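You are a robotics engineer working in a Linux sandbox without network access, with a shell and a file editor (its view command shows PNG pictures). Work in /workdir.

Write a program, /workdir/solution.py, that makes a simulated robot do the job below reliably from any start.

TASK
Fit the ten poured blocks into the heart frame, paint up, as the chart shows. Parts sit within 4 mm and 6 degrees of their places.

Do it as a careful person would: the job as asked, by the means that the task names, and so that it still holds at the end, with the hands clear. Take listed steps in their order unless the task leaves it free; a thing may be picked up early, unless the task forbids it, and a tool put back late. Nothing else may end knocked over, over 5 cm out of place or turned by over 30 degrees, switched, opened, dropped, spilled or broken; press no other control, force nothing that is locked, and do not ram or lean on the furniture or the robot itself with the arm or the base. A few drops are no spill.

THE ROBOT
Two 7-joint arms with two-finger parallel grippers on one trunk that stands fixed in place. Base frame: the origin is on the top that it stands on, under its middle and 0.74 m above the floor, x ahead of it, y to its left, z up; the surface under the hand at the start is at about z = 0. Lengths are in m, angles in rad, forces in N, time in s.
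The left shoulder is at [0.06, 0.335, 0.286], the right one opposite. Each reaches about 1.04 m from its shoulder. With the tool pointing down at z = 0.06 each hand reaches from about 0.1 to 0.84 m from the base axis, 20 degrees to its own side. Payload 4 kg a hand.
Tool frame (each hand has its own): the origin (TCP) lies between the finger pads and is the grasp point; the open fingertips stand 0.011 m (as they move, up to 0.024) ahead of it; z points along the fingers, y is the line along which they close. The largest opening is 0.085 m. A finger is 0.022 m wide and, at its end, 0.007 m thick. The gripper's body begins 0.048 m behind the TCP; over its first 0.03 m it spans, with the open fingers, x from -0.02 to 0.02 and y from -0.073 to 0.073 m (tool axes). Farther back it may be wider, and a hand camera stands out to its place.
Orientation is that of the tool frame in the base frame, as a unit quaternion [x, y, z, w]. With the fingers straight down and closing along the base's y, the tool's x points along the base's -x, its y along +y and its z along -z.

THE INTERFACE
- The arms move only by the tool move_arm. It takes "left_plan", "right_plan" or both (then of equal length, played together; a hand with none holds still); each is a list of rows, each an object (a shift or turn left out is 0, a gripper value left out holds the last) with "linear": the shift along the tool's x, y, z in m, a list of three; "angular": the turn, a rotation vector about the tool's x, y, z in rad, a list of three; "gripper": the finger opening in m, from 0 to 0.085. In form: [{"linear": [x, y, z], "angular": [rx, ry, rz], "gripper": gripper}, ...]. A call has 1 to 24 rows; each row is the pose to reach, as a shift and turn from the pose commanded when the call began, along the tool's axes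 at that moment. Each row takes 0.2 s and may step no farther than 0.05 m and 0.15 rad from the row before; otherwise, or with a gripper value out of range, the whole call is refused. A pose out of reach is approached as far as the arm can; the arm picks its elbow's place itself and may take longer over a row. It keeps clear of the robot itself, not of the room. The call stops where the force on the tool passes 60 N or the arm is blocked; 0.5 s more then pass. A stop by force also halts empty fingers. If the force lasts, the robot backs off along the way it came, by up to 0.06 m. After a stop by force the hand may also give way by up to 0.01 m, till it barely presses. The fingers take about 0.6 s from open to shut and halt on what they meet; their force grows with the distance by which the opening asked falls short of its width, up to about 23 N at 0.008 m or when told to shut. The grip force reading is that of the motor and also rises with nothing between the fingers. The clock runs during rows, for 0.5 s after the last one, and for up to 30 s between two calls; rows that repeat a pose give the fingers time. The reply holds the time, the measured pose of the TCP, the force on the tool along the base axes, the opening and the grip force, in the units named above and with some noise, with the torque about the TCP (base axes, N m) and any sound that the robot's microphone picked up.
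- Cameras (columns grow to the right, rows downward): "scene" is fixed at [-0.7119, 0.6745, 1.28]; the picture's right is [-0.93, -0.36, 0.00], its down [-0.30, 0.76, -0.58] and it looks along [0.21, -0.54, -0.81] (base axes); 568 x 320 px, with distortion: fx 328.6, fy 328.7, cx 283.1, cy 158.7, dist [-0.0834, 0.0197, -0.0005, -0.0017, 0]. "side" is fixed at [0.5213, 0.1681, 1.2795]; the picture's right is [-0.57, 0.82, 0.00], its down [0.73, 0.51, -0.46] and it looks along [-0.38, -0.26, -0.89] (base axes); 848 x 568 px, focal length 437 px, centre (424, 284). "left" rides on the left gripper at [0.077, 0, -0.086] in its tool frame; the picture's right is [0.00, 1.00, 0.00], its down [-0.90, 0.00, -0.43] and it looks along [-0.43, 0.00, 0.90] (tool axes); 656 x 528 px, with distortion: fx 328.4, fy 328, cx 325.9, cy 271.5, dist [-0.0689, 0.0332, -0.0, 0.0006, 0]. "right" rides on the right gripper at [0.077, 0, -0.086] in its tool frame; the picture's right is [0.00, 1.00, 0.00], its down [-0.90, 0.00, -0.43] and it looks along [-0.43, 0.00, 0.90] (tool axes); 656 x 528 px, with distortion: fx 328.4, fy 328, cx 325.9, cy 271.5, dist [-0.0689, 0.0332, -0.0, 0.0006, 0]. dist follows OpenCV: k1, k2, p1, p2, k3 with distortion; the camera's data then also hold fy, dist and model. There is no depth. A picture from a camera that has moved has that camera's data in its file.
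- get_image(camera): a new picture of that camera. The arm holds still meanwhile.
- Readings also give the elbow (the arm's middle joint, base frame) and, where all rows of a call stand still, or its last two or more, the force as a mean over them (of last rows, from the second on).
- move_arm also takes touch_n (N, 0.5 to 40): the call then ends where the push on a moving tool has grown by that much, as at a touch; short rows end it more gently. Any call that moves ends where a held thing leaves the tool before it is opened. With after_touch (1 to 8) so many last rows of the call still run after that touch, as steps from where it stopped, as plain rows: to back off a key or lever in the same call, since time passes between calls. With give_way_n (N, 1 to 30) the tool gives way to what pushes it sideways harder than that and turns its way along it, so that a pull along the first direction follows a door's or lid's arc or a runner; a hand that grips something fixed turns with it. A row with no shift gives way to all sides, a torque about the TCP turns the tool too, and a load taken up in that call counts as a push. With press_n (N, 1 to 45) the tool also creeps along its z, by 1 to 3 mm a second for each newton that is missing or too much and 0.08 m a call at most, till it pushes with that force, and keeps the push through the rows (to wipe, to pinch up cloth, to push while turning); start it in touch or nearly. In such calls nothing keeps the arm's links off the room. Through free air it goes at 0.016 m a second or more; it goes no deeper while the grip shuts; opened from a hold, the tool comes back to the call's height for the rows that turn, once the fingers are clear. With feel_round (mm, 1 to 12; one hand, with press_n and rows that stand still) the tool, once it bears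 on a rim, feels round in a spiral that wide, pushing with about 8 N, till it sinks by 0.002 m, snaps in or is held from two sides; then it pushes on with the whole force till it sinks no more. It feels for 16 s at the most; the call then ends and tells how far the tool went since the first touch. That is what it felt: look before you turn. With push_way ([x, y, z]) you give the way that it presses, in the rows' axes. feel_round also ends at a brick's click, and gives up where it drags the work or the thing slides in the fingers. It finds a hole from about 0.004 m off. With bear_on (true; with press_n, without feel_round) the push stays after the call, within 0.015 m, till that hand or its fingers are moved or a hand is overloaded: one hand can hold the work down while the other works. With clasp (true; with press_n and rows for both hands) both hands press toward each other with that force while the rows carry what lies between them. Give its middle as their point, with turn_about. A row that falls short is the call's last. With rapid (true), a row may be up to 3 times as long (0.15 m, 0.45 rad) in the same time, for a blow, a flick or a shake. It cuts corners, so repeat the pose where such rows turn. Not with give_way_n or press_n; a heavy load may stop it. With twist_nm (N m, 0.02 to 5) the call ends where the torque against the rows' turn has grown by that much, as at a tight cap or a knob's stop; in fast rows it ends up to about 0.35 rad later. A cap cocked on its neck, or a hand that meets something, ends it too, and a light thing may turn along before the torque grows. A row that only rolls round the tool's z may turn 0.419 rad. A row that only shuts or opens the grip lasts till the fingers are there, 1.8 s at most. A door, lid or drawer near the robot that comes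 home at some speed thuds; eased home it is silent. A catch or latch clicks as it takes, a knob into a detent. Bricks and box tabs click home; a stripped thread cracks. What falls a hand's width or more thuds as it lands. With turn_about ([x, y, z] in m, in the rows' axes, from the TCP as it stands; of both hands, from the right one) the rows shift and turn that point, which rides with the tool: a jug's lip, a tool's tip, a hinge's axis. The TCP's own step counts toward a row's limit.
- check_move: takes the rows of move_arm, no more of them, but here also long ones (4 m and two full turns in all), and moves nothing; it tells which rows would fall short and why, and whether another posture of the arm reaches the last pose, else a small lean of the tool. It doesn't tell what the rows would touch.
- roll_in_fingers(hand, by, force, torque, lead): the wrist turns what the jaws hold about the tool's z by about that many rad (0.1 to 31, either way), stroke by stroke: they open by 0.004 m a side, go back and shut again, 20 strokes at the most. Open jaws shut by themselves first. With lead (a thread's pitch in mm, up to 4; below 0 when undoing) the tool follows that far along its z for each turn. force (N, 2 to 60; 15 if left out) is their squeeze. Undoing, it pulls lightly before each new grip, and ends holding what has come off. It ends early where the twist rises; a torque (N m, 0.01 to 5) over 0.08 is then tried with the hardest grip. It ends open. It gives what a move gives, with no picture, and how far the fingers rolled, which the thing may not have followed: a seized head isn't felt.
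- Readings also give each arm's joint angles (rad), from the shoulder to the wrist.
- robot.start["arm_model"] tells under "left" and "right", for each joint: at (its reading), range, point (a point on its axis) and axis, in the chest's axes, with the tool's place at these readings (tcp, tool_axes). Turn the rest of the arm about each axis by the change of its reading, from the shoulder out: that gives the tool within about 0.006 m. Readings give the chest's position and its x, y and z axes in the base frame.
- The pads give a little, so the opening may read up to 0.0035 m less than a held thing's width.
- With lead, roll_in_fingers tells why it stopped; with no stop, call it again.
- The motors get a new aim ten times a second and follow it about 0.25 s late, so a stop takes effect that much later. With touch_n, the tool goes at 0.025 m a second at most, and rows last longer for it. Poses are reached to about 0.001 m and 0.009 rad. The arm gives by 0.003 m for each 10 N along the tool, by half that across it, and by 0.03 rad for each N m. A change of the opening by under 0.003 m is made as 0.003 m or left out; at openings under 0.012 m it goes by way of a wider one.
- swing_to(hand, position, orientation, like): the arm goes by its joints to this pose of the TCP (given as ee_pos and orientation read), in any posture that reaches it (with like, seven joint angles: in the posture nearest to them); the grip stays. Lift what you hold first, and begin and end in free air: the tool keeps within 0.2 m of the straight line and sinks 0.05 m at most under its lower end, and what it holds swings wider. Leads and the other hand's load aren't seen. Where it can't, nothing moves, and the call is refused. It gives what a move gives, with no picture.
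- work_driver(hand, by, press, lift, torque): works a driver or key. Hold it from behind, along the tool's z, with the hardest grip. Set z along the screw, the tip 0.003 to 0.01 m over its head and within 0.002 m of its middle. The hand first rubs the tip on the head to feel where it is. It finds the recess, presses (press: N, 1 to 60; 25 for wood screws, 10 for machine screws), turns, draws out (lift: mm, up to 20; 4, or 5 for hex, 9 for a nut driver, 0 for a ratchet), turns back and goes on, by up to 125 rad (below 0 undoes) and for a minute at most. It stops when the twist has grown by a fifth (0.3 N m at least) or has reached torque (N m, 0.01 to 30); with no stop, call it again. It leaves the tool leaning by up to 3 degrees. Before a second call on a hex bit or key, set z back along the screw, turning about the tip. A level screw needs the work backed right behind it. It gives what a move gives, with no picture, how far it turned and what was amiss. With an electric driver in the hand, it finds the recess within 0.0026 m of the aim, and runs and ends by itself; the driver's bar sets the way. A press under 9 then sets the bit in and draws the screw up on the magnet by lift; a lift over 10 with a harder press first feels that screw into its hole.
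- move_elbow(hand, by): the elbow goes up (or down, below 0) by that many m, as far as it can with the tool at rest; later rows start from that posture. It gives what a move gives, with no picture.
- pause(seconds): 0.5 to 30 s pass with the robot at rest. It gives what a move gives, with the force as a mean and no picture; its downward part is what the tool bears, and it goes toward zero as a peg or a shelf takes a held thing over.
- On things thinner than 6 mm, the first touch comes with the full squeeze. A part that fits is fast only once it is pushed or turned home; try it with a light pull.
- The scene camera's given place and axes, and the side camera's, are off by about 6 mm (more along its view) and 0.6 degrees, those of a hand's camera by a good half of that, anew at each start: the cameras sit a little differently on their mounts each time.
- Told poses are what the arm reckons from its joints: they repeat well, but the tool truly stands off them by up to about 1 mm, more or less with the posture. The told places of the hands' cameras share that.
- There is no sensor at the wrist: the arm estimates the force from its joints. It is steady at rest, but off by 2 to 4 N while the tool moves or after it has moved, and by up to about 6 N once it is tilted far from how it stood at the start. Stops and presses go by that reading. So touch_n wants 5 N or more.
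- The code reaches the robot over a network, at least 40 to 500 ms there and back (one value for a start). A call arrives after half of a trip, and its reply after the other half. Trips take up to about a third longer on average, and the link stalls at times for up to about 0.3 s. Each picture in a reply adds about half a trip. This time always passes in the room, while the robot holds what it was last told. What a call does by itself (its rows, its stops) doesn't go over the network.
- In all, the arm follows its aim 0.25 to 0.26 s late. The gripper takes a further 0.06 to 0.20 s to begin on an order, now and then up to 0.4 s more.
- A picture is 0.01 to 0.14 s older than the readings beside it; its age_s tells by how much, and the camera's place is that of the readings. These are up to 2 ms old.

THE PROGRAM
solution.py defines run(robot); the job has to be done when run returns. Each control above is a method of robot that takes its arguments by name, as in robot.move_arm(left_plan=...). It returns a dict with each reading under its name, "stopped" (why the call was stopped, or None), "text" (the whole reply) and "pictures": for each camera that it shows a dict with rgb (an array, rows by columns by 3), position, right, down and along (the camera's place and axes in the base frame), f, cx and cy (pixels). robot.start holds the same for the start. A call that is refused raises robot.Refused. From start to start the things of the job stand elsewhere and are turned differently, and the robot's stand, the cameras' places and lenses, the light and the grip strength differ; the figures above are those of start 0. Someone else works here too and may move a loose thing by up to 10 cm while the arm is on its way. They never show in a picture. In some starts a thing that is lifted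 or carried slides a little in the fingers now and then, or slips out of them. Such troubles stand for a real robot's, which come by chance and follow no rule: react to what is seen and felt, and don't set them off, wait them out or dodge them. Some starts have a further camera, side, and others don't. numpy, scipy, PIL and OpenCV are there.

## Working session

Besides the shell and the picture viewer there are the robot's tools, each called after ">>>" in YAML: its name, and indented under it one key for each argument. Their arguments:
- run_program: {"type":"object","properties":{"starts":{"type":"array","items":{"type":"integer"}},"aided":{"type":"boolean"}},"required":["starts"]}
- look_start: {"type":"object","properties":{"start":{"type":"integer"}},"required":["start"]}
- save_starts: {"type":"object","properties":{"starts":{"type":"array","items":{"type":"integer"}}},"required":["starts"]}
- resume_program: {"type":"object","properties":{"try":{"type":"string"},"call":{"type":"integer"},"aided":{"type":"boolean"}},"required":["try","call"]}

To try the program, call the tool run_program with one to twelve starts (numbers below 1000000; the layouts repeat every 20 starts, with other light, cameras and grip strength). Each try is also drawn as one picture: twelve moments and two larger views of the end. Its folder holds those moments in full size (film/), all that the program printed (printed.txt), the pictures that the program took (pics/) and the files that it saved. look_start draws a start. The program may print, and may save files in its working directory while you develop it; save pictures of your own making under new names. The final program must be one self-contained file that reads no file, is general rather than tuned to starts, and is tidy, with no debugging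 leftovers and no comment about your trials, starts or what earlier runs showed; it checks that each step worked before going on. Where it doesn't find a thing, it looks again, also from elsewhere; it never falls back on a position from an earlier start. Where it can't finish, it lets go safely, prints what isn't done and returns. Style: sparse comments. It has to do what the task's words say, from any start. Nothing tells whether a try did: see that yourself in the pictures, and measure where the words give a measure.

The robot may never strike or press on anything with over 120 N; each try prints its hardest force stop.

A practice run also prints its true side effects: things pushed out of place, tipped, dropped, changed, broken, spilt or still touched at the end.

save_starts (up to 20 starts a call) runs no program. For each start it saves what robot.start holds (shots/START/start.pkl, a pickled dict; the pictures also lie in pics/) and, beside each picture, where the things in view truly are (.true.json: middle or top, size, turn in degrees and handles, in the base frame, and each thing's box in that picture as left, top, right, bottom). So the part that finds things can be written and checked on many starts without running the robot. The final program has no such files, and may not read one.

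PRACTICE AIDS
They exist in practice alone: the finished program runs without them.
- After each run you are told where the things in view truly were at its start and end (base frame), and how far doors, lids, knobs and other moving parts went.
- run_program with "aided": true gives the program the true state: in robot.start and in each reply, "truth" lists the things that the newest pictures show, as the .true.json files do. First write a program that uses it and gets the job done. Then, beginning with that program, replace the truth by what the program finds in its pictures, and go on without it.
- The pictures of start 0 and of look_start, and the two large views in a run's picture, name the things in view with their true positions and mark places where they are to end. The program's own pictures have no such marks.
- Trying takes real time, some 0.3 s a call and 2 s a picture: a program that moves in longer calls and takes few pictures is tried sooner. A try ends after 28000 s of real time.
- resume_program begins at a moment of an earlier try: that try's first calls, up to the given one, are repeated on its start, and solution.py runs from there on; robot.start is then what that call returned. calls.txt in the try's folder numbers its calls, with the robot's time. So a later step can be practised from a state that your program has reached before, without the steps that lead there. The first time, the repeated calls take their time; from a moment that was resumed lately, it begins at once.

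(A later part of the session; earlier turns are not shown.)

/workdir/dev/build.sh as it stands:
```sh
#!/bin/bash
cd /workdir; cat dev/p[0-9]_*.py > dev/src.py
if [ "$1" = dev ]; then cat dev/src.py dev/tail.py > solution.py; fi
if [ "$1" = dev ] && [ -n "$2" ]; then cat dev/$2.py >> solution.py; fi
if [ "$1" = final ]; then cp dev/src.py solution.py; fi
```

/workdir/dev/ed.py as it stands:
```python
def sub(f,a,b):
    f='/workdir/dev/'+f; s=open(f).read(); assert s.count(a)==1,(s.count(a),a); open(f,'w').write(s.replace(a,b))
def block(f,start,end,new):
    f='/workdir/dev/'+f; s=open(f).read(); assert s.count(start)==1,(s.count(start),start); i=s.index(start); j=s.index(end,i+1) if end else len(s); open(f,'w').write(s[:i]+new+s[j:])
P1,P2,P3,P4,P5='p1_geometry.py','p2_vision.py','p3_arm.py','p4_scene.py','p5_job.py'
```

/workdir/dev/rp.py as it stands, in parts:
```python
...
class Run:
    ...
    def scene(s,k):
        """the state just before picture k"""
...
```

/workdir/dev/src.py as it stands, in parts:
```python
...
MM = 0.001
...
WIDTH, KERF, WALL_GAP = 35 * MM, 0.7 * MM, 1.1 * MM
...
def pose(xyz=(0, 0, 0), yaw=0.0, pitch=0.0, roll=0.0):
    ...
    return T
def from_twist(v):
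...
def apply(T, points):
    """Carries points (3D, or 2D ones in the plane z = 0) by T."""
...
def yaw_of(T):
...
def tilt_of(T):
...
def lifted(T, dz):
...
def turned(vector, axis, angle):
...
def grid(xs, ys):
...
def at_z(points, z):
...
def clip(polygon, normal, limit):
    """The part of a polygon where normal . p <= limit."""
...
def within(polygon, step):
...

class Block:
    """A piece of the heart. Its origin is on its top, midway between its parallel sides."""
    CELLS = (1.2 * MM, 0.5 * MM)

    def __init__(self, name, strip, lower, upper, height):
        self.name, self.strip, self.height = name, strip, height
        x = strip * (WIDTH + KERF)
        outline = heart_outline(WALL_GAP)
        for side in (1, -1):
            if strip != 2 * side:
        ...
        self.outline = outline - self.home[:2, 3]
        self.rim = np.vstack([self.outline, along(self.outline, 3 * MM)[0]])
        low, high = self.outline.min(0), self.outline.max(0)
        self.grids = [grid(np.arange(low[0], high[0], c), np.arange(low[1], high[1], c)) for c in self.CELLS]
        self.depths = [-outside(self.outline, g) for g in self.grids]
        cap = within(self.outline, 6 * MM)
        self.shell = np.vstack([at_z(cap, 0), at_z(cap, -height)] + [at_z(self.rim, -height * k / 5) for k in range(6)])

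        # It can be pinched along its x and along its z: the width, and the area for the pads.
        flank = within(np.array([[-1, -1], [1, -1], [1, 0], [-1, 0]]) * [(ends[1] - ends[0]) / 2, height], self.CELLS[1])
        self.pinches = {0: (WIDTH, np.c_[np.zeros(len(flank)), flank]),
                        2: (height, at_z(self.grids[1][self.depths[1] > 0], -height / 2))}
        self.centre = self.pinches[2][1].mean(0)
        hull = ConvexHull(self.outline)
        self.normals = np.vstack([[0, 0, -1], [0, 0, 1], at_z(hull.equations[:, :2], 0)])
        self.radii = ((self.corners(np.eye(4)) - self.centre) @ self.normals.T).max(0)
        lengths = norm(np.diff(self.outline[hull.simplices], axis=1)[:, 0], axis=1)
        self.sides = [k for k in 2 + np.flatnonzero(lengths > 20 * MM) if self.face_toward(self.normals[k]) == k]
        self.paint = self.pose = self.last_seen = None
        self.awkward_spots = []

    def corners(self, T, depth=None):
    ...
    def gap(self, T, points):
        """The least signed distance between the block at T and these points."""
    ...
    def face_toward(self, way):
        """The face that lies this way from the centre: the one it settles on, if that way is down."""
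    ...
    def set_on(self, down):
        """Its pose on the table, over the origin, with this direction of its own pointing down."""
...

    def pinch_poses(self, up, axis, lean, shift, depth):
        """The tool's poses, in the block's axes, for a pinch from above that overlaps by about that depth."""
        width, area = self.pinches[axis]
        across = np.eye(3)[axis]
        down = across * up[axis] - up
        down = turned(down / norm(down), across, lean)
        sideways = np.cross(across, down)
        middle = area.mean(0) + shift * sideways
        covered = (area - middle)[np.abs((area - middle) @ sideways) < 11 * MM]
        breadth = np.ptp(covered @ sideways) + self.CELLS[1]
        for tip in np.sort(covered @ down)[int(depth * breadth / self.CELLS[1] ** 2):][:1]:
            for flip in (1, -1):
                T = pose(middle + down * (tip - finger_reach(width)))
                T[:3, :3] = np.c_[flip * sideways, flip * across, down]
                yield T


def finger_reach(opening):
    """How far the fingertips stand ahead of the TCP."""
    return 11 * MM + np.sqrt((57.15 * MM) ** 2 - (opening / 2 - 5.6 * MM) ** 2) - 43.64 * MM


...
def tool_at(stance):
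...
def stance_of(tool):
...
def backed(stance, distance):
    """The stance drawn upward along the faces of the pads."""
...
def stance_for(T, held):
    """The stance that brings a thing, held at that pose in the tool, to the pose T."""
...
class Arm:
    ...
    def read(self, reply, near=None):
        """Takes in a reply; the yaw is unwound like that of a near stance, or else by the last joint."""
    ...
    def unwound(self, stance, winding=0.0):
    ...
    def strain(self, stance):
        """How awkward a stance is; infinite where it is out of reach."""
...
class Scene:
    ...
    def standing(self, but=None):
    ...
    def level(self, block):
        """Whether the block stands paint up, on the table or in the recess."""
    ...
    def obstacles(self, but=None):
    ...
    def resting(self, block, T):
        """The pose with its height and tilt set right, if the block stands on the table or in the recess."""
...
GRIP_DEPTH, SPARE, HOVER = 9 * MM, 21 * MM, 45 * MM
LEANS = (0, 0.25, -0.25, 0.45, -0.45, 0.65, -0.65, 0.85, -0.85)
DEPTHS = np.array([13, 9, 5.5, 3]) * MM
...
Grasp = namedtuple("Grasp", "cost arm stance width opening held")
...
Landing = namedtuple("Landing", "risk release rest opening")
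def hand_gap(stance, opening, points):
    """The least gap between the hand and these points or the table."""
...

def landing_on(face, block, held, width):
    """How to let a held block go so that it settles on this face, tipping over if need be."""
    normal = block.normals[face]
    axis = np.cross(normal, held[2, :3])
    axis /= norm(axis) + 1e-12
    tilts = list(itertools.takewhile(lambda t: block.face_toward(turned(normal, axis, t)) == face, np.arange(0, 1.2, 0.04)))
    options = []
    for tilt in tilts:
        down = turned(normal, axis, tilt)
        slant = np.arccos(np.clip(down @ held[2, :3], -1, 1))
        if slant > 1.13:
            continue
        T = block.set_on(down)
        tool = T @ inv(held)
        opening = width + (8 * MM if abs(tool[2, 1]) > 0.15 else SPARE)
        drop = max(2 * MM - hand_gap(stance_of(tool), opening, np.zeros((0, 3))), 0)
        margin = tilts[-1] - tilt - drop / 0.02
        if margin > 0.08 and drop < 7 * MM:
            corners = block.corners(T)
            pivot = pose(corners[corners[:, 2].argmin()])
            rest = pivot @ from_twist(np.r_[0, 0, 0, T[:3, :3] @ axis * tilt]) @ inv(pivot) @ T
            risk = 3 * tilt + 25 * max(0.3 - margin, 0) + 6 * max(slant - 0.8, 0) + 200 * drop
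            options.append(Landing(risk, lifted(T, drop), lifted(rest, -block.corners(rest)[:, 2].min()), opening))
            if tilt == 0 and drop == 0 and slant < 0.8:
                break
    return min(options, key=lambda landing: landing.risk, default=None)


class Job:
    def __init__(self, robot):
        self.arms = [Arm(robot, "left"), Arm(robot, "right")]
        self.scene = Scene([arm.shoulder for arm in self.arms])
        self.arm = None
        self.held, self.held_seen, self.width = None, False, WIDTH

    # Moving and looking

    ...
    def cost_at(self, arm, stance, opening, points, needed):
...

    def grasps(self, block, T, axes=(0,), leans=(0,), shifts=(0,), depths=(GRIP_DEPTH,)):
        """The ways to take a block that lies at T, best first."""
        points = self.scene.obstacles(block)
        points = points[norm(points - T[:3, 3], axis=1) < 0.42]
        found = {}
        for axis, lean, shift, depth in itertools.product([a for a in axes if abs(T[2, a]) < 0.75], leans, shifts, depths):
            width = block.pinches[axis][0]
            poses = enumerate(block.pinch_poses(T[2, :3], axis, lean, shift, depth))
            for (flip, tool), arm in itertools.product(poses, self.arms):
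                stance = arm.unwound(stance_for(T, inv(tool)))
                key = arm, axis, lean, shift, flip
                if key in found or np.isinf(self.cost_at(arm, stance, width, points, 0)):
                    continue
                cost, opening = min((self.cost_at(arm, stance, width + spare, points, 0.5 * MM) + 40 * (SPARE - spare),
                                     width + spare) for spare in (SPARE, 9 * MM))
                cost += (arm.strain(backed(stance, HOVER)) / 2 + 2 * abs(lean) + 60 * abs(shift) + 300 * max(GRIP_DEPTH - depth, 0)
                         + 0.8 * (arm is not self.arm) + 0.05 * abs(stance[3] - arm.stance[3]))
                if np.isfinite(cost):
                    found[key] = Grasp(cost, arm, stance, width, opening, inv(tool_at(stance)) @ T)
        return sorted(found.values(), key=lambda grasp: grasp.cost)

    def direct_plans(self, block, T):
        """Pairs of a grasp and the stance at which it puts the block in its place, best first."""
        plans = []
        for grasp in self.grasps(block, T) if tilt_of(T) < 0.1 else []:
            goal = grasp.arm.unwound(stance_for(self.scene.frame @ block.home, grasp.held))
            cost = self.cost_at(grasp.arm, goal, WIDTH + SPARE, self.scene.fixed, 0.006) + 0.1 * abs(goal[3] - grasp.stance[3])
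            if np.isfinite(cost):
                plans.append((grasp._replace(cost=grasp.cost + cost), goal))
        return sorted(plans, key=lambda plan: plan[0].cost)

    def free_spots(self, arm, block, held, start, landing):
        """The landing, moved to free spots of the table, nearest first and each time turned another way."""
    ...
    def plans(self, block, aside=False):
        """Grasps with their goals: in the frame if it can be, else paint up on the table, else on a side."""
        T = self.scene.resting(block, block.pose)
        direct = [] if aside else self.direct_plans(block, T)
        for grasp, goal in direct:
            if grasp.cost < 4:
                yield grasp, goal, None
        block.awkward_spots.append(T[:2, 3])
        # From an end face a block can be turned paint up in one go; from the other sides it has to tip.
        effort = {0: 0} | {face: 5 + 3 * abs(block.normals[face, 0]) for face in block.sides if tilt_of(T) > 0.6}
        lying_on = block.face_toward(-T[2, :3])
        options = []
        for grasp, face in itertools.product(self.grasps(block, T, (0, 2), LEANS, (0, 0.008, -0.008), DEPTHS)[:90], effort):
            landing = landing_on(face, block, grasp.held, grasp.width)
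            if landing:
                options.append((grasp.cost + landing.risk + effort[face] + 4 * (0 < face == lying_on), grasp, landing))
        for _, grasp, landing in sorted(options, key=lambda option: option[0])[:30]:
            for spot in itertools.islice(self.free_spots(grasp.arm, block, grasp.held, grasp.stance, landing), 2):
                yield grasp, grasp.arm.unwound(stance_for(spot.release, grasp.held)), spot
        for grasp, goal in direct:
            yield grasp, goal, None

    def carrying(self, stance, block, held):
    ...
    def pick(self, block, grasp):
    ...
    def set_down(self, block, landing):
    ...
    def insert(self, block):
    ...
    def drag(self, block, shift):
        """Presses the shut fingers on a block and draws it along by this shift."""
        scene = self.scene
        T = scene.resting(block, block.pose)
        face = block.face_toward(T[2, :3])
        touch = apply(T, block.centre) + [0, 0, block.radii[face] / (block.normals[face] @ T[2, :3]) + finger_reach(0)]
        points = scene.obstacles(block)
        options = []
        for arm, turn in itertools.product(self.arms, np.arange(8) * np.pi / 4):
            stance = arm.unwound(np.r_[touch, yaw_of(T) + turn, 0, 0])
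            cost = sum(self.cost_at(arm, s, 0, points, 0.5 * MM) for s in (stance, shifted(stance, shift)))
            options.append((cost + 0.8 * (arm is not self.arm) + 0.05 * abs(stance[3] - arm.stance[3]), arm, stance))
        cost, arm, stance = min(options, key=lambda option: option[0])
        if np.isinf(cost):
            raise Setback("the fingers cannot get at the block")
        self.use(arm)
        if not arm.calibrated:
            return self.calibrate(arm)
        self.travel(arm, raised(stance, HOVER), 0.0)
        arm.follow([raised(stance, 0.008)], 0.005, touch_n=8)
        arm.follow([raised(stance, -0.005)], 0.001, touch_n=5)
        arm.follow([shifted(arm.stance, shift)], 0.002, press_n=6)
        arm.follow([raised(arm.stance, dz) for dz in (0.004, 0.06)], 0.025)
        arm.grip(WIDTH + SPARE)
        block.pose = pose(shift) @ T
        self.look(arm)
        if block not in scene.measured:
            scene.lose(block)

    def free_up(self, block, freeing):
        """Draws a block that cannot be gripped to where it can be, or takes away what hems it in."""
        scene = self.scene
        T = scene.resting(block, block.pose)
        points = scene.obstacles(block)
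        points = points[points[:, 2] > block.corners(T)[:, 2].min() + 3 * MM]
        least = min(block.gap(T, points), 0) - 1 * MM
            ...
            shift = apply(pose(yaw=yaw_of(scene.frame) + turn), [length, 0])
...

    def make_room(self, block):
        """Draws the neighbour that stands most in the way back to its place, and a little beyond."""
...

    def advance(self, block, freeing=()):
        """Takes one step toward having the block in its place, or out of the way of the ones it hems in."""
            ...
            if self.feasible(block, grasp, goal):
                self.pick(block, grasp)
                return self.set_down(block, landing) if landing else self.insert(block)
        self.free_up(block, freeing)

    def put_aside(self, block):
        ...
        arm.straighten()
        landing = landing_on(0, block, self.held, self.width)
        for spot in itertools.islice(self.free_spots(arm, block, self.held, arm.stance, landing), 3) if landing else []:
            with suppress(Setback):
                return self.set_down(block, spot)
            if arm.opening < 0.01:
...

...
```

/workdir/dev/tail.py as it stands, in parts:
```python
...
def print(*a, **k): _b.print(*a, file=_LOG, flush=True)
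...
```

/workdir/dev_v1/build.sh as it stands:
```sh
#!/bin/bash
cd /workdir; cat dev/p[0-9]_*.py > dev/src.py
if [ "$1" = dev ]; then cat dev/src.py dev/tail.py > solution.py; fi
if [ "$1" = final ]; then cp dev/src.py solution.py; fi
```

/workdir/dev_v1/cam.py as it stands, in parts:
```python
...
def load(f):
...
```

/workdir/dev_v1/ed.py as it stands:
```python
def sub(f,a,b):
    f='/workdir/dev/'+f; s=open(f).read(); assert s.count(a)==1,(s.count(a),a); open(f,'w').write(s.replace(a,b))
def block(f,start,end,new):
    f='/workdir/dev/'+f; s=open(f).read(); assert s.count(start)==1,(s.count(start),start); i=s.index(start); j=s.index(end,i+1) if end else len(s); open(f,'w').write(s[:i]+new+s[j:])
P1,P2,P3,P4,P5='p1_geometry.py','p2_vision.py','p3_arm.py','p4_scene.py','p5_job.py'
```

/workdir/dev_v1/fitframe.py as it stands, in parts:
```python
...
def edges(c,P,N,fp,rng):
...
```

View /workdir/v/a.png

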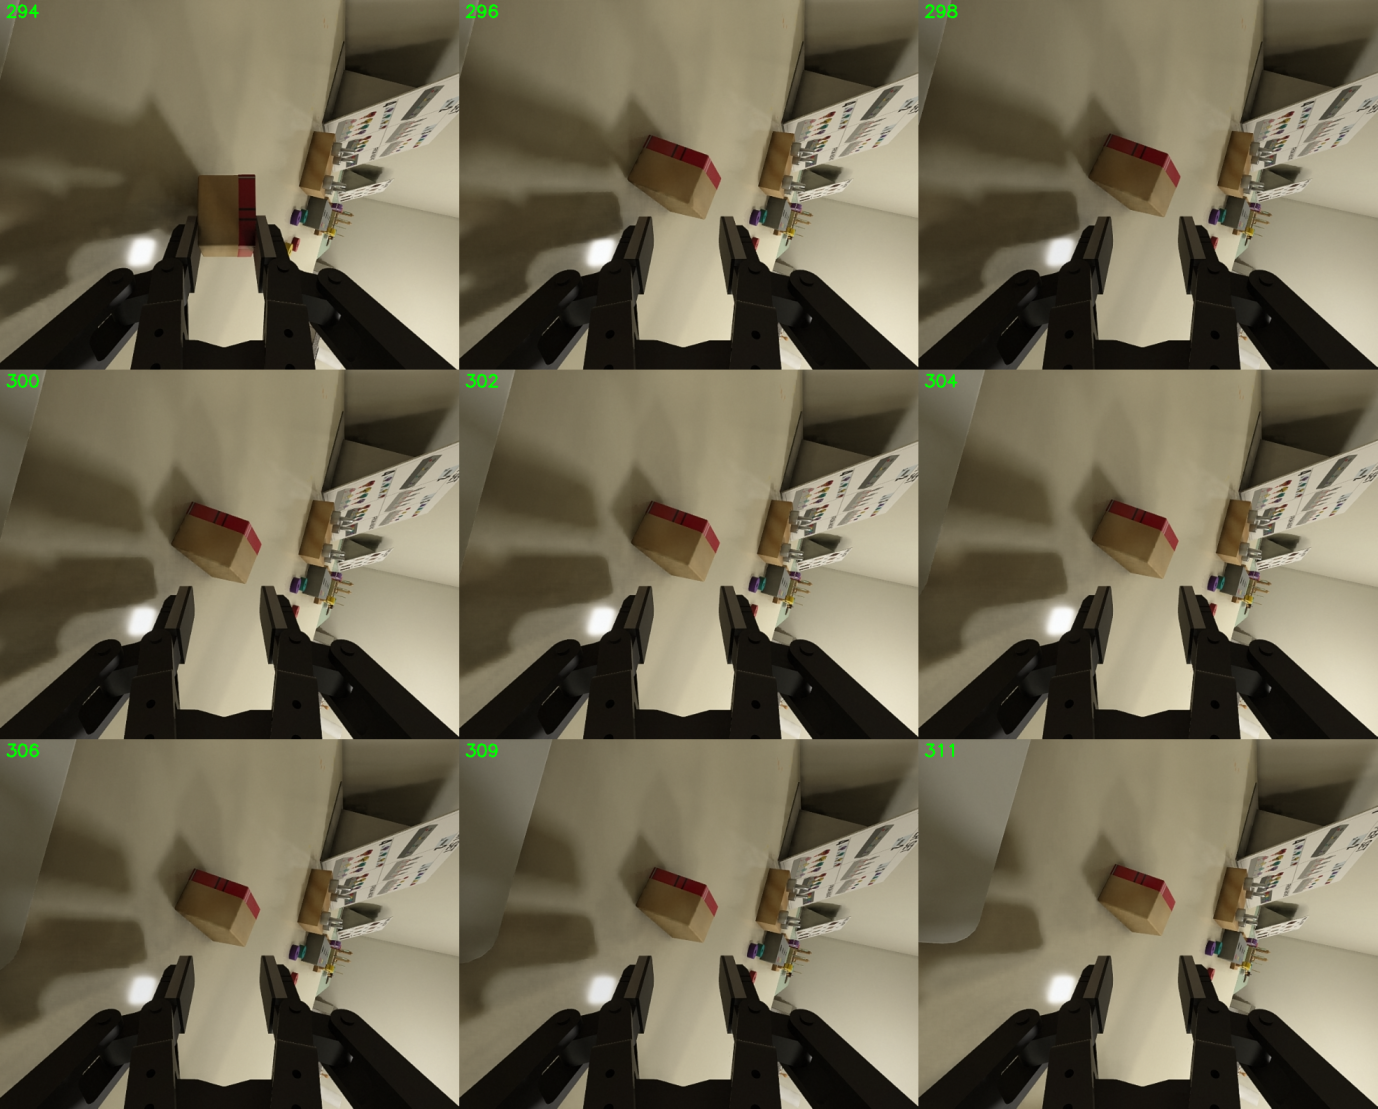

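```bash
cd /workdir && python3 - <<'E'
import glob,re
for f in sorted(glob.glob('runs/01[24]_*/log.txt')):
    L=open(f).read().split('\n')
    for i,l in enumerate(L):
        m=re.search(r'SETDOWN risk (\S+) tilt (\S+) rest tilt (\S+)',l)
        if m and float(m[2])>.02:
            plan=[x for x in L[:i] if x.startswith('  plan')][-1]; blk=[x for x in L[:i] if x.startswith('==')][-1]
            nxt=[x for x in L[i:] if x.startswith('==') or 'solid' in x][:3]
            down=[x for x in L[i:i+12] if ' -> (' in x][2]
            out='SIDE' if any('solid' in x and 'tilt 0' not in x for x in nxt[:2]) else 'ok'
            print(f[5:16],blk.split()[4],re.sub(r'\([^|]*\| \S+','(',plan[7:]),m[2],m[3],out,re.search(r'err \[(.*?)\]',down)[1].split()[2],re.search(r'F \[.*?\]',down)[0])
E
```

```text
012_start10 2 left cost 2.12 ( 0.650 0.00) ( -0.710 -0.41) True 1.77 1.57 SIDE 0.61 F [-3.5, 0.3, 3.7]
012_start10 2 left cost 0.51 ( 0.231 -0.40) ( -0.825 0.00) True 0.52 0.00 ok 0.23 F [-3.2, 0.2, 2.2]
012_start10 4 right cost 0.98 ( -0.450 0.00) ( 0.000 1.05) True 2.62 3.14 SIDE 0.38 F [-0.3, 1.6, 3.4]
012_start10 4 right cost 0.97 ( -0.450 0.00) ( 0.000 1.05) True 0.52 0.00 SIDE -0.25 F [0.8, 1.4, 0.2]
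012_start10 4 right cost 0.93 ( -0.250 0.00) ( -0.000 1.04) True 0.56 0.00 SIDE 0.65 F [0.9, 0.1, -0.1]
012_start10 4 right cost 1.83 ( -0.850 0.00) ( 0.000 -0.95) True 0.64 0.00 ok 0.59 F [1.2, 2.4, 0.2]
012_start13 6 right cost 1.86 ( 0.000 0.00) ( -0.000 1.03) True 0.56 0.00 ok 1.13 F [-1.7, 0.6, 5.3]
012_start4/ 5 right cost 1.18 ( -0.450 0.00) ( 0.000 -1.06) True 0.52 0.00 SIDE -0.17 F [-0.5, -1.1, 0.8]
012_start4/ 5 left cost 0.91 ( 0.450 0.00) ( 0.000 -1.02) True 0.56 0.00 ok 1.27 F [-1.8, -1.2, 0.1]
014_start10 7 right cost 1.58 ( -0.649 -0.05) ( 0.000 1.05) True 2.62 3.14 SIDE 2.08 F [-0.4, 1.0, 2.4]
014_start10 7 right cost 1.34 ( -0.650 0.00) ( 0.000 1.06) True 0.52 0.00 SIDE 0.22 F [-0.9, 1.4, -0.5]
014_start10 7 right cost 2.22 ( -0.650 0.03) ( 0.000 -0.93) True 0.64 0.00 ok 0.07 F [-0.1, 3.3, 0.7]
014_start13 2 right cost 1.06 ( -0.450 0.00) ( 0.000 0.98) True 2.54 3.14 SIDE 1.69 F [-3.3, -1.7, 4.9]
014_start13 5 left cost 2.06 ( -0.450 0.00) ( -0.000 -1.07) True 0.52 0.00 SIDE 0.03 F [-1.2, -0.2, 2.6]
014_start13 2 left cost 1.35 ( -0.650 0.00) ( 0.697 0.42) True 1.72 1.57 SIDE 1.08 F [-0.2, 0.1, 3.6]
014_start13 2 left cost 1.07 ( 0.419 -0.40) ( -0.810 0.00) True 0.32 0.00 ok 0.29 F [-0.5, 0.7, 1.2]
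014_start13 5 right cost 0.92 ( -0.450 0.00) ( 0.000 -1.07) True 0.52 0.00 SIDE 0.31 F [-1.9, -1.2, 1.4]
014_start13 5 right cost 1.12 ( -0.450 0.00) ( 0.000 -1.04) True 0.52 0.00 SIDE 0.88 F [-1.8, 0.3, 0.2]
014_start13 5 right cost 1.00 ( -0.450 0.00) ( 0.000 -1.04) True 0.52 0.00 SIDE 0.15 F [-0.3, 0.8, 0.9]
014_start13 5 right cost 0.97 ( -0.450 0.00) ( 0.000 -1.08) True 0.52 0.00 SIDE -0.25 F [-0.1, 0.2, 2.5]
014_start13 5 right cost 1.39 ( -0.650 0.03) ( 0.000 -0.97) True 0.60 0.00 SIDE -0.57 F [-1.4, -1.2, 0.8]
014_start13 5 right cost 0.99 ( -0.450 0.00) ( 0.000 -1.04) True 0.52 0.00 SIDE 0.93 F [-1.2, 0.3, 1.9]
014_start13 5 right cost 0.98 ( -0.450 -0.04) ( 0.000 -1.05) True 0.52 0.00 SIDE 0.44 F [-1.8, -1.1, 1.4]
014_start13 5 right cost 0.99 ( -0.450 0.00) ( 0.000 -1.05) True 0.52 0.00 ok 0.53 F [-2.7, 0.8, 3.4]
014_start4/ 5 right cost 1.37 ( -0.250 0.00) ( 0.000 -1.06) True 0.52 0.00 SIDE 0.07 F [-1.3, -2.0, -0.3]
014_start4/ 5 left cost 1.00 ( 0.450 0.00) ( 0.000 -1.01) True 0.56 0.00 ok 0.59 F [-1.9, -1.1, -2.0]
014_start5/ 2 right cost 2.23 ( -0.595 0.47) ( 0.814 0.00) True 0.12 0.00 ok 1.2 F [-1.1, 0.0, 0.7]
014_start5/ 3 right cost 0.95 ( -0.450 0.00) ( 0.000 1.05) True 2.62 3.14 SIDE 1.63 F [1.4, -1.2, 3.7]
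014_start5/ 3 left cost 0.93 ( -0.450 0.04) ( -0.000 -1.05) True 0.52 0.00 SIDE -0.07 F [-0.6, 0.6, -1.7]
014_start5/ 3 right cost 2.19 ( -0.650 0.00) ( -0.000 1.02) True 0.56 0.00 SIDE 0.82 F [1.1, -1.5, 0.4]
014_start5/ 3 left cost 0.90 ( -0.450 0.00) ( -0.000 1.04) True 0.52 0.00 SIDE 0.87 F [-0.2, 0.2, 0.0]
014_start5/ 3 right cost 1.83 ( -0.450 0.00) ( 0.000 1.06) True 0.52 0.00 SIDE 0.95 F [1.7, -2.6, 0.4]
014_start5/ 3 right cost 1.07 ( -0.450 0.00) ( -0.000 1.06) True 0.52 0.00 SIDE 0.39 F [0.5, -1.9, 0.7]
014_start5/ 3 right cost 1.49 ( -0.650 0.00) ( 0.000 1.03) True 0.56 0.00 SIDE 0.01 F [-0.4, -2.9, 1.4]
014_start5/ 3 right cost 1.08 ( -0.450 0.00) ( 0.000 1.07) True 0.52 0.00 SIDE 0.83 F [0.7, -3.1, -0.6]
014_start5/ 3 right cost 1.07 ( -0.450 0.00) ( 0.000 1.06) True 0.52 0.00 SIDE 0.88 F [0.9, -1.4, 3.3]
```

```bash
cd /workdir && grep -n "STOP" runs/0{07,08,09,10,12,13,14}_*/log.txt | grep -v "changed by as much" | cut -c1-210 | head -30
```

```text
runs/009_start12/log.txt:301:   STOP None | []
runs/009_start12/log.txt:302:   STOP None | []
runs/009_start12/log.txt:303:   STOP None | []
runs/009_start12/log.txt:312:   STOP None | []
runs/009_start12/log.txt:313:   STOP None | []
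runs/009_start12/log.txt:314:   STOP None | []
runs/009_start12/log.txt:323:   STOP None | []
runs/009_start12/log.txt:324:   STOP None | []
runs/009_start12/log.txt:325:   STOP None | []
runs/009_start12/log.txt:334:   STOP None | []
runs/009_start12/log.txt:335:   STOP None | []
runs/009_start12/log.txt:336:   STOP None | []
runs/009_start12/log.txt:345:   STOP None | []
runs/009_start12/log.txt:351:   STOP None | []
runs/009_start12/log.txt:352:   STOP None | []
runs/009_start12/log.txt:353:   STOP None | []
runs/009_start12/log.txt:362:   STOP None | []
runs/009_start12/log.txt:368:   STOP None | []
runs/009_start12/log.txt:369:   STOP None | []
runs/009_start12/log.txt:370:   STOP None | []
runs/009_start12/log.txt:379:   STOP None | []
runs/009_start12/log.txt:385:   STOP None | []
runs/009_start12/log.txt:386:   STOP None | []
runs/009_start12/log.txt:387:   STOP None | []
runs/009_start12/log.txt:401:   STOP None | []
runs/009_start12/log.txt:402:   STOP None | []
runs/009_start12/log.txt:403:   STOP None | []
runs/009_start12/log.txt:417:   STOP None | []
runs/009_start12/log.txt:418:   STOP None | []
runs/009_start12/log.txt:419:   STOP None | []grep: runs/007_*/log.txt: No such file or directory
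grep: runs/010_*/log.txt: No such file or directory
```

```bash
cd /workdir && for f in runs/00[7-9]_*/ runs/01[0-4]_*/; do g=$f/log.txt; [ -f $g ] || g=$f/printed.txt; grep -A1 -H "STOP.*\(held\|left the\|slip\|leav\)" $g | cut -c1-220; done | head -40
```

```text
runs/007_start0//printed.txt:   STOP stopped in row 10 (right hand): the held thing left the tool; the commanded pose is now the measured one | ["right joints allow a turn about the tool's z of: [3.665, -4.712]", 'stoppe
runs/007_start0//printed.txt-  c43 t86 r -> (395.1 -141.8 54.6 | -3.133 0.008) err [ 0.12  0.05  9.44 -0.78  0.48] F [-0.2, -0.4, 2.3] w0.0 q3,7 -0.169 -0.679 FAILED
runs/007_start1//printed.txt:   STOP stopped in row 3 (left hand): the held thing left the tool; the commanded pose is now the measured one | ["left joints allow a turn about the tool's z of: [4.712, -3.665]", 'stopped i
runs/007_start1//printed.txt-  c133 t225 l -> (386.3 132.2 106.8 | 3.133 -0.000) err [0.06 0.56 0.22 2.21 0.45] F [-1.6, -0.9, -0.3] w0.0 q3,7 0.648 -0.077 FAILED
runs/009_start15//log.txt:   STOP stopped in row 8 (right hand): the held thing left the tool; the commanded  | []
runs/009_start15//log.txt-  c26 t48 r -> (395.1 -168.0 86.4 | -3.139 0.005 0.00) err [  35.31   98.85   -0.72 -380.79   -4.12   -6.27] F [-0.9, 1.8, 0.8] w0.0 q3567 0.3 -0.2 0.7 -0.8 e0.63 FAILED
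--
runs/009_start15//log.txt:   STOP stopped in row 4 (right hand): the held thing left the tool; the commanded  | []
runs/009_start15//log.txt-  c50 t80 r -> (413.4 98.6 86.0 | -3.988 -0.001 0.00) err [-0.5   0.    0.23  0.    2.64  1.  ] F [-0.7, 1.9, 0.4] w0.0 q3567 0.6 -0.5 1.0 -1.3 e0.56 FAILED
--
runs/009_start15//log.txt:   STOP stopped in row 12 (right hand): the held thing left the tool; the commanded | []
runs/009_start15//log.txt-  c64 t99 r -> (394.8 -167.8 86.4 | -3.143 0.000 0.00) err [-0.44  0.22  0.06  1.76  1.6  -2.  ] F [0.8, 2.6, -0.7] w0.0 q3567 0.4 -0.3 0.6 -0.1 e0.65 FAILED
runs/012_start4//log.txt:   STOP stopped in row 8 (left hand): the held thing left the tool; the commanded p | []
runs/012_start4//log.txt-  c255 t470 l -> (387.8 -36.0 106.7 | -0.068 0.005 0.00) err [ -45.18 -151.7     0.25 2395.59    2.68    3.13] F [1.5, -0.2, -1.4] w0.0 q3567 0.0 -0.0 1.1 -0.2 e0.57 FAILED
--
runs/012_start4//log.txt:   STOP stopped in row 3 (right hand): the held thing left the tool; the commanded  | []
runs/012_start4//log.txt-  c300 t542 r -> (361.4 -14.0 107.3 | -2.832 0.005 0.00) err [-148.78  121.16    0.29  628.19   -9.73   -0.02] F [-0.7, -1.7, -0.2] w0.0 q3567 -0.5 0.4 0.9 -0.6 e0.62 FAILED
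runs/013_start4//log.txt:   STOP stopped in row 8 (right hand): the held thing left the tool; the commanded  | []
runs/013_start4//log.txt-  c84 t160 r -> (387.8 -34.9 106.8 | -3.218 0.003 0.00) err [  35.75  -89.43   -0.94 -397.96    4.09    2.48] F [1.9, -2.0, -2.5] w0.0 q3567 0.3 -0.2 0.7 -0.8 e0.65 FAILED
--
runs/013_start4//log.txt:   STOP stopped in row 5 (left hand): the held thing left the tool; the commanded p | []
runs/013_start4//log.txt-  c159 t277 l -> (304.2 -24.9 105.5 | -0.072 0.004 0.00) err [ -98.92 -130.8     0.61 3181.34    0.32   -4.06] F [-0.2, -1.4, -0.9] w0.0 q3567 0.0 -0.0 0.9 -1.2 e0.61 FAILED
runs/014_start4//log.txt:   STOP stopped in row 4 (left hand): the held thing left the tool; the commanded p | []
runs/014_start4//log.txt-  c28 t58 l -> (421.8 274.3 85.8 | 1.470 0.003 -0.00) err [-0.2  -0.5   0.03 -0.   -1.48 -1.34] F [0.2, -2.3, -1.9] w0.0 q3567 0.1 -0.1 0.6 1.6 e0.66 FAILED
--
runs/014_start4//log.txt:   STOP stopped in row 4 (left hand): the held thing left the tool; the commanded p | []
runs/014_start4//log.txt-  c194 t355 l -> (395.4 -174.6 104.4 | 2.603 0.456 0.01) err [ 0.4   0.   -0.37  0.    0.    0.  ] F [-0.8, -0.3, -0.7] w0.0 q3567 0.2 0.2 0.4 -0.7 e0.61 FAILED
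```

```bash
cd /workdir && cp dev/p*.py dev_v1/ && python3 - <<'E'
import sys; sys.path.insert(0,'dev')
from ed import *
sub(P1,'''class Block:
    """A piece''','''# A way to pinch a block: the line of closing, the width along it, and the area for the pads.
Pinch = namedtuple("Pinch", "across width area")


class Block:
    """A piece''')
block(P1,"        # It can be pinched along its x","        hull = ConvexHull",'''        # It can be pinched by its sides, by top and bottom, or by two opposite edges.
        length, diagonal = ends[1] - ends[0], np.hypot(WIDTH, height)
        flank = within(np.array([[-1, -1], [1, -1], [1, 0], [-1, 0]]) * [length / 2, height], self.CELLS[1])
        section = at_z(self.grids[1][self.depths[1] > 0], -height / 2)
        spine = at_z(grid([0], np.arange(-length / 2, length / 2, self.CELLS[1]))[:, 0], -height / 2)
        self.pinches = [Pinch(np.array([1, 0, 0]), WIDTH, np.c_[np.zeros(len(flank)), flank]),
                        Pinch(np.array([0, 0, 1]), height, section),
                        *(Pinch(np.array([WIDTH, 0, z]) / diagonal, diagonal, spine) for z in (height, -height))]
        self.centre = section.mean(0)
''')
sub(P1,"        self.awkward_spots = []\n","        self.awkward_spots, self.turn_overs = [], Counter()\n")
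block(P1,"    def pinch_poses","def finger_reach",'''    def pinch_poses(self, up, pinch, lean, shift, depth):
        """The tool's poses, in the block's axes, for a pinch from above that overlaps by about that depth."""
        across, width, area = pinch
        down = across * (up @ across) - up
        down = turned(down / norm(down), across, lean)
        sideways = np.cross(across, down)
        middle = area.mean(0) + shift * sideways
        covered = (area - middle)[np.abs((area - middle) @ sideways) < 11 * MM]
        if not len(covered):
            return
        depth_per_cell = self.CELLS[1] ** 2 / (np.ptp(covered @ sideways) + self.CELLS[1])
        count = min(int(depth / depth_per_cell), len(covered) - 1)
        tip = np.sort(covered @ down)[count] + depth - count * depth_per_cell
        for flip in (1, -1):
            T = pose(middle + down * (tip - finger_reach(width)))
            T[:3, :3] = np.c_[flip * sideways, flip * across, down]
            yield T


''')
block(P5,"def landing_on","class Job",'''def landing_on(face, block, held, width):
    """How to let a held block go so that it settles on this face, tipping over if need be."""
    normal = block.normals[face]
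    axis = np.cross(normal, held[2, :3])
    axis /= norm(axis) + 1e-12
    tilts = list(itertools.takewhile(lambda t: block.face_toward(turned(normal, axis, t)) == face,
                                     np.arange(0, 1.2, 0.04)))
    options = []
    for tilt in tilts:
        down = turned(normal, axis, tilt)
        slant = np.arccos(np.clip(down @ held[2, :3], -1, 1))
        if slant > 1.13:
            continue
        T = block.set_on(down)
        tool, corners = T @ inv(held), block.corners(T)
        opening = width + (8 * MM if abs(tool[2, 1]) > 0.15 else SPARE)
        drop = max(2 * MM - hand_gap(stance_of(tool), opening, np.zeros((0, 3))), 0)
        margin = tilts[-1] - tilt - drop / 0.02
        # With a finger under it, a block that stands on a corner rolls off the wrong way.
        on_corner = norm(np.ptp(corners[corners[:, 2] < 1.5 * MM], axis=0)) < 0.012
        if margin > 0.08 and drop < 7 * MM and not (on_corner and abs(tool[2, 1]) > 0.7):
            pivot = pose(corners[corners[:, 2].argmin()])
            rest = pivot @ from_twist(np.r_[0, 0, 0, T[:3, :3] @ axis * tilt]) @ inv(pivot) @ T
            risk = 3 * tilt + 25 * max(0.3 - margin, 0) + 6 * max(slant - 0.8, 0) + 200 * drop
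            options.append(Landing(risk, lifted(T, drop), lifted(rest, -block.corners(rest)[:, 2].min()), opening))
            if tilt == 0 and drop == 0 and slant < 0.8:
                break
    return min(options, key=lambda landing: landing.risk, default=None)


''')
block(P5,"    def grasps(","    def direct_plans",'''    def grasps(self, block, T, kinds=(0,), leans=(0,), shifts=(0,), depths=(GRIP_DEPTH,)):
        """The ways to take a block that lies at T by these kinds of pinch, best first."""
        points = self.scene.obstacles(block)
        points = points[norm(points - T[:3, 3], axis=1) < 0.42]
        found = {}
        for kind, lean, shift, depth in itertools.product(kinds, leans, shifts, depths):
            pinch, by_edges = block.pinches[kind], kind > 1
            if abs(T[2, :3] @ pinch.across) > (0.4 if by_edges else 0.75) or by_edges and (lean or shift):
                continue
            poses = enumerate(block.pinch_poses(T[2, :3], pinch, lean, shift, depth))
            for (flip, tool), arm in itertools.product(poses, self.arms):
                stance = arm.unwound(stance_for(T, inv(tool)))
                key = arm, kind, lean, shift, flip
                if key in found or np.isinf(self.cost_at(arm, stance, pinch.width, points, 0)):
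                    continue
                cost, spare = min((self.cost_at(arm, stance, pinch.width + spare, points, 0.5 * MM)
                                   + 40 * (SPARE - spare), spare) for spare in (SPARE, 9 * MM))
                cost += arm.strain(backed(stance, HOVER)) / 2 + self.detour(arm, stance)
                cost += 2 * abs(lean) + 60 * abs(shift) + 300 * max(GRIP_DEPTH - depth, 0) + 2 * by_edges
                if np.isfinite(cost):
                    found[key] = Grasp(cost, arm, stance, pinch.width, pinch.width + spare, inv(tool_at(stance)) @ T)
        return sorted(found.values(), key=lambda grasp: grasp.cost)

''')
sub(P5,'''    def grasps(self''','''    def detour(self, arm, stance):
        return 0.8 * (arm is not self.arm) + 0.05 * abs(stance[3] - arm.stance[3])

    def grasps(self''')
sub(P5,"options.append((cost + 0.8 * (arm is not self.arm) + 0.05 * abs(stance[3] - arm.stance[3]), arm, stance))","options.append((cost + self.detour(arm, stance), arm, stance))")
block(P5,"        # From an end face","        for grasp, goal in direct:\n            yield grasp, goal, None\n\n",'''        # From an end face a block can be turned paint up in one go; from the other sides it has to tip.
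        effort = {0: 0} | {face: 5 + 3 * abs(block.normals[face, 0]) for face in block.sides if tilt_of(T) > 0.6}
        lying_on = block.face_toward(-T[2, :3])
        grasps = self.grasps(block, T, range(4), LEANS, (0, 0.008, -0.008), DEPTHS)[:90]
        options = []
        for grasp, face in itertools.product(grasps, effort):
            landing = landing_on(face, block, grasp.held, grasp.width)
            if landing:
                repeats = block.turn_overs[lying_on, face] + (0 < face == lying_on)
                options.append((grasp.cost + landing.risk + effort[face] + 4 * repeats, grasp, landing, face))
        for _, grasp, landing, face in sorted(options, key=lambda option: option[0])[:30]:
            for spot in itertools.islice(self.free_spots(grasp.arm, block, grasp.held, grasp.stance, landing), 2):
                yield grasp, grasp.arm.unwound(stance_for(spot.release, grasp.held)), spot
''')
E
grep -n "pinch\|(0, 2)" dev/p[2-5]*.py
```

```text
dev/p5_job.py:254:        """The ways to take a block that lies at T by these kinds of pinch, best first."""
dev/p5_job.py:259:            pinch, by_edges = block.pinches[kind], kind > 1
dev/p5_job.py:260:            if abs(T[2, :3] @ pinch.across) > (0.4 if by_edges else 0.75) or by_edges and (lean or shift):
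dev/p5_job.py:262:            poses = enumerate(block.pinch_poses(T[2, :3], pinch, lean, shift, depth))
dev/p5_job.py:266:                if key in found or np.isinf(self.cost_at(arm, stance, pinch.width, points, 0)):
dev/p5_job.py:268:                cost, spare = min((self.cost_at(arm, stance, pinch.width + spare, points, 0.5 * MM)
dev/p5_job.py:273:                    found[key] = Grasp(cost, arm, stance, pinch.width, pinch.width + spare, inv(tool_at(stance)) @ T)
dev/p5_job.py:523:                    and self.grasps(block, pose(0.85 * shift) @ T, (0, 2), (0, 0.45, -0.45), (0,), DEPTHS[1:3])):
dev/p5_job.py:526:        stance = stance_of(T @ next(block.pinch_poses(T[2, :3], axis, 0, 0, GRIP_DEPTH)))
dev/p5_job.py:527:        gaps = {b: hand_gap(stance, block.pinches[axis][0] + SPARE, apply(b.pose, b.shell))
```

```bash
cd /workdir && python3 - <<'E'
import sys; sys.path.insert(0,'dev')
from ed import *
block(P5,"    def free_up(","    def make_room",'''    def can_grip(self, block, T):
        return bool(self.grasps(block, T, range(4), (0, 0.45, -0.45), (0,), DEPTHS[1:3]))

    def free_up(self, block, freeing):
        """Draws a block that cannot be gripped to where it can be, takes away what hems it in, or stirs it."""
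        scene = self.scene
        T = scene.resting(block, block.pose)
        points = scene.obstacles(block)
        points = points[points[:, 2] > block.corners(T)[:, 2].min() + 3 * MM]
        least = min(block.gap(T, points), 0) - 1 * MM
        for length, turn in itertools.product((0.008, 0.014, 0.022, 0.032), np.arange(16) * np.pi / 8):
            shift = apply(pose(yaw=yaw_of(scene.frame) + turn), [length, 0])
            if (all(block.gap(pose(shift * part) @ T, points) > least for part in (0.35, 0.7, 1))
                    and self.can_grip(block, pose(0.85 * shift) @ T)):
                return self.drag(block, shift)
        pinch = min(block.pinches, key=lambda pinch: abs(T[2, :3] @ pinch.across))
        stance = stance_of(T @ next(block.pinch_poses(T[2, :3], pinch, 0, 0, GRIP_DEPTH)))
        gaps = {b: hand_gap(stance, pinch.width + SPARE, apply(b.pose, b.shell))
                for b in scene.standing(block) if b not in freeing}
        hemming = [b for b in sorted(gaps, key=gaps.get) if gaps[b] < 2 * MM]
        hemming = [b for b in hemming if self.can_grip(b, scene.resting(b, b.pose))] or hemming * scene.level(block)
        if hemming and len(freeing) < 2:
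            return self.advance(hemming[0], (*freeing, block))
        self.drag(block, apply(pose(yaw=yaw_of(T) + len(block.awkward_spots) * np.pi / 2), [0.012, 0]))

''')
sub(P5,'''                self.pick(block, grasp)
                return self.set_down(block, landing) if landing else self.insert(block)
''','''                lying_on = block.face_toward(-block.pose[2, :3])
                self.pick(block, grasp)
                if landing is None:
                    return self.insert(block)
                block.turn_overs[lying_on, block.face_toward(-landing.rest[2, :3])] += 1
                return self.set_down(block, landing)
''')
sub(P5,'''        landing = landing_on(0, block, self.held, self.width)
        for spot in itertools.islice(self.free_spots(arm, block, self.held, arm.stance, landing), 3) if landing else []:
            with suppress(Setback):
''','''        landings = filter(None, (landing_on(face, block, self.held, self.width) for face in (0, *block.sides, 1)))
        spots = (spot for landing in landings for spot in self.free_spots(arm, block, self.held, arm.stance, landing))
        for spot in itertools.islice(spots, 3):
            with suppress(Setback):
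''')
E
dev/build.sh; cat > dev/t_plan.py <<'E'
import sys; sys.path.insert(0,'dev')
from rp import *
class R:
    start=pickle.load(open('shots/4/start.pkl','rb')); Refused=Exception
def job_at(run,k):
    r=Run(run); j=Job(R); j.scene=r.scene(k); j.arm=j.arms[1]; return j
def st(s): return '(%.0f %.0f %.0f | %.2f %.2f %.2f)'%(*s[:3]*1e3,*s[3:])
def top(j,b,n=3):
    t=time.time(); seen=[]
    for g,goal,L in j.plans(b):
        key=(round(g.width*1e3),round(g.stance[4],1),round(g.stance[5],1),L and round(L.risk,1))
        if key not in seen:
            seen.append(key); print('   ',g.arm.name,'c%.1f w%.0f o%.0f'%(g.cost,g.width*1e3,g.opening*1e3),st(g.stance),st(goal),L and 'risk %.1f tilt %.2f rest %.2f'%(L.risk,tilt_of(L.release),tilt_of(L.rest)),'%.1fs'%(time.time()-t))
        if len(seen)>=n: break
    if not seen: print('    NONE')
if __name__=='__main__':
    j=job_at('14/4',110); top(j,j.scene.blocks[8],5)
    j=job_at('14/5',70)
    for b in j.scene.blocks: b.pose=None
    for k,b in enumerate(j.scene.blocks):
        if k in (1,5,6,7): continue
        for face in [1]+list(b.sides):
            b.pose=pose((.25,-.33,0),.7)@b.set_on(b.normals[face]); b.awkward_spots=[]; print(k,'face',face,b.normals[face]); top(j,b,1)
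        b.pose=None
E
python3 dev/t_plan.py
```

```text
    right c3.1 w55 o76 (387 1 73 | -0.08 -0.00 0.00) (371 -206 39 | -6.36 -0.01 0.54) risk 1.0 tilt 0.32 rest 0.00 2.0s
    right c3.1 w55 o76 (387 1 73 | -0.08 -0.00 0.00) (366 -187 36 | 0.71 -0.01 -0.47) risk 0.8 tilt 1.33 rest 1.57 2.2s
    right c3.1 w55 o76 (387 1 73 | -0.08 -0.00 0.00) (326 190 47 | -0.86 1.12 0.00) risk 8.7 tilt 1.29 rest 1.57 2.3s
0 face 1 [0. 0. 1.]
    NONE
0 face 2 [1. 0. 0.]
    right c1.9 w20 o41 (267 -350 38 | -4.01 -0.85 0.00) (313 -314 66 | -3.23 0.00 -0.77) risk 2.4 tilt 0.80 rest 0.00 0.7s
2 face 1 [0. 0. 1.]
    left c4.6 w35 o56 (244 -324 40 | 2.27 0.25 0.00) (329 -324 40 | 4.63 -0.85 -0.47) risk 2.0 tilt 1.97 rest 1.57 0.7s
2 face 2 [-1. -0.  0.]
    right c1.9 w31 o52 (264 -346 35 | -4.01 -0.85 0.00) (263 -308 48 | -6.37 0.00 0.77) risk 5.9 tilt 0.80 rest 0.00 0.7s
2 face 3 [1. 0. 0.]
    left c2.1 w31 o52 (250 -330 46 | 2.27 0.00 0.00) (332 -300 39 | 5.41 0.00 -0.97) risk 4.3 tilt 0.60 rest 0.00 0.7s
2 face 4 [ 0.36 -0.93  0.  ]
    right c1.1 w35 o56 (264 -326 39 | -0.67 0.42 -0.41) (314 -319 40 | -1.46 -0.80 0.00) risk 1.0 tilt 0.32 rest 0.00 1.6s
3 face 1 [0. 0. 1.]
    right c1.9 w35 o56 (264 -344 33 | -4.01 -0.85 0.00) (266 -370 39 | -4.01 0.66 0.48) risk 0.0 tilt 1.57 rest 1.57 0.8s
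3 face 2 [-0.36  0.93  0.  ]
    left c2.1 w31 o52 (250 -330 56 | 4.21 0.00 0.00) (268 -256 44 | 5.00 0.00 -0.97) risk 2.8 tilt 0.60 rest 0.00 1.2s
3 face 3 [ 1. -0.  0.]
    right c1.9 w31 o52 (265 -348 36 | -4.01 -0.85 0.00) (313 -311 56 | -3.23 0.00 -0.77) risk 5.9 tilt 0.80 rest 0.00 0.9s
3 face 4 [-1. -0.  0.]
    left c2.1 w31 o52 (250 -330 45 | 2.27 0.00 0.00) (281 -275 39 | 2.27 0.00 0.97) risk 3.7 tilt 0.60 rest 0.00 0.8s
3 face 5 [-0.34 -0.94  0.  ]
    right c2.2 w35 o56 (250 -351 37 | -3.99 -0.79 -0.50) (364 -347 35 | -4.78 0.72 0.00) risk 0.0 tilt 0.00 rest 0.00 1.5s
4 face 1 [0. 0. 1.]
    right c1.5 w35 o56 (255 -334 33 | -4.01 -0.65 0.00) (307 -353 34 | -2.44 0.72 -0.40) risk 0.5 tilt 1.73 rest 1.57 0.9s
4 face 2 [-1. -0.  0.]
    right c1.9 w31 o52 (267 -350 42 | -4.01 -0.85 0.00) (263 -313 60 | -6.37 0.00 0.77) risk 3.9 tilt 0.80 rest 0.00 0.8s
4 face 3 [-0.71 -0.71  0.  ]
    right c1.9 w31 o52 (270 -332 33 | -3.23 -0.85 0.00) (276 -272 39 | -2.44 -0.00 0.97) risk 3.3 tilt 0.60 rest 0.00 0.8s
4 face 4 [0.34 0.94 0.  ]
    right c2.1 w35 o56 (248 -314 35 | -0.96 -0.61 -0.42) (412 -325 36 | -1.75 0.80 0.00) risk 0.4 tilt 0.12 rest 0.00 2.2s
4 face 5 [ 1. -0.  0.]
    right c1.1 w31 o52 (257 -339 40 | -4.01 -0.45 0.00) (378 -300 40 | -4.01 0.78 0.00) risk 0.0 tilt 1.57 rest 1.57 1.0s
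8 face 1 [0. 0. 1.]
    right c1.5 w35 o56 (259 -342 50 | -4.01 -0.65 0.00) (342 -312 59 | -4.80 0.80 0.00) risk 0.4 tilt 1.69 rest 1.57 1.2s
8 face 2 [ 0.45 -0.89  0.  ]
    right c1.3 w35 o56 (280 -323 65 | -0.73 0.57 -0.56) (313 -239 55 | -0.73 -0.80 0.00) risk 0.4 tilt 0.12 rest 0.00 2.5s
8 face 3 [ 1. -0.  0.]
    right c1.5 w42 o63 (262 -344 42 | -4.01 -0.65 0.00) (342 -318 61 | -4.80 0.80 0.00) risk 0.4 tilt 1.57 rest 1.57 0.9s
8 face 4 [-1.  0.  0.]
    right c1.9 w42 o63 (266 -350 39 | -4.01 -0.85 0.00) (317 -292 64 | -4.80 0.72 0.00) risk 0.0 tilt 1.57 rest 1.57 0.9s
8 face 5 [-0.  1.  0.]
    right c1.1 w42 o63 (257 -324 77 | -2.44 -0.25 0.00) (288 -316 73 | -3.23 0.00 -0.77) risk 2.9 tilt 0.80 rest 0.00 2.3s
9 face 1 [0. 0. 1.]
    right c1.9 w35 o56 (270 -352 47 | -4.01 -0.85 0.00) (248 -241 64 | -3.23 0.60 0.55) risk 0.1 tilt 1.61 rest 1.57 1.0s
9 face 2 [ 1. -0.  0.]
    right c1.9 w42 o63 (267 -351 40 | -4.01 -0.85 0.00) (342 -339 72 | -4.80 0.79 0.00) risk 1.2 tilt 1.57 rest 1.57 0.8s
9 face 3 [-1.  0.  0.]
    right c1.1 w42 o63 (258 -339 43 | -4.01 -0.45 0.00) (289 -326 43 | -4.80 -0.45 0.00) risk 0.0 tilt 1.57 rest 1.57 0.7s
9 face 4 [-0.45  0.89  0.  ]
    left c2.1 w42 o63 (250 -330 75 | 4.31 0.00 0.00) (319 -277 64 | 5.09 -0.00 -0.89) risk 2.6 tilt 0.68 rest 0.00 1.5s
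```

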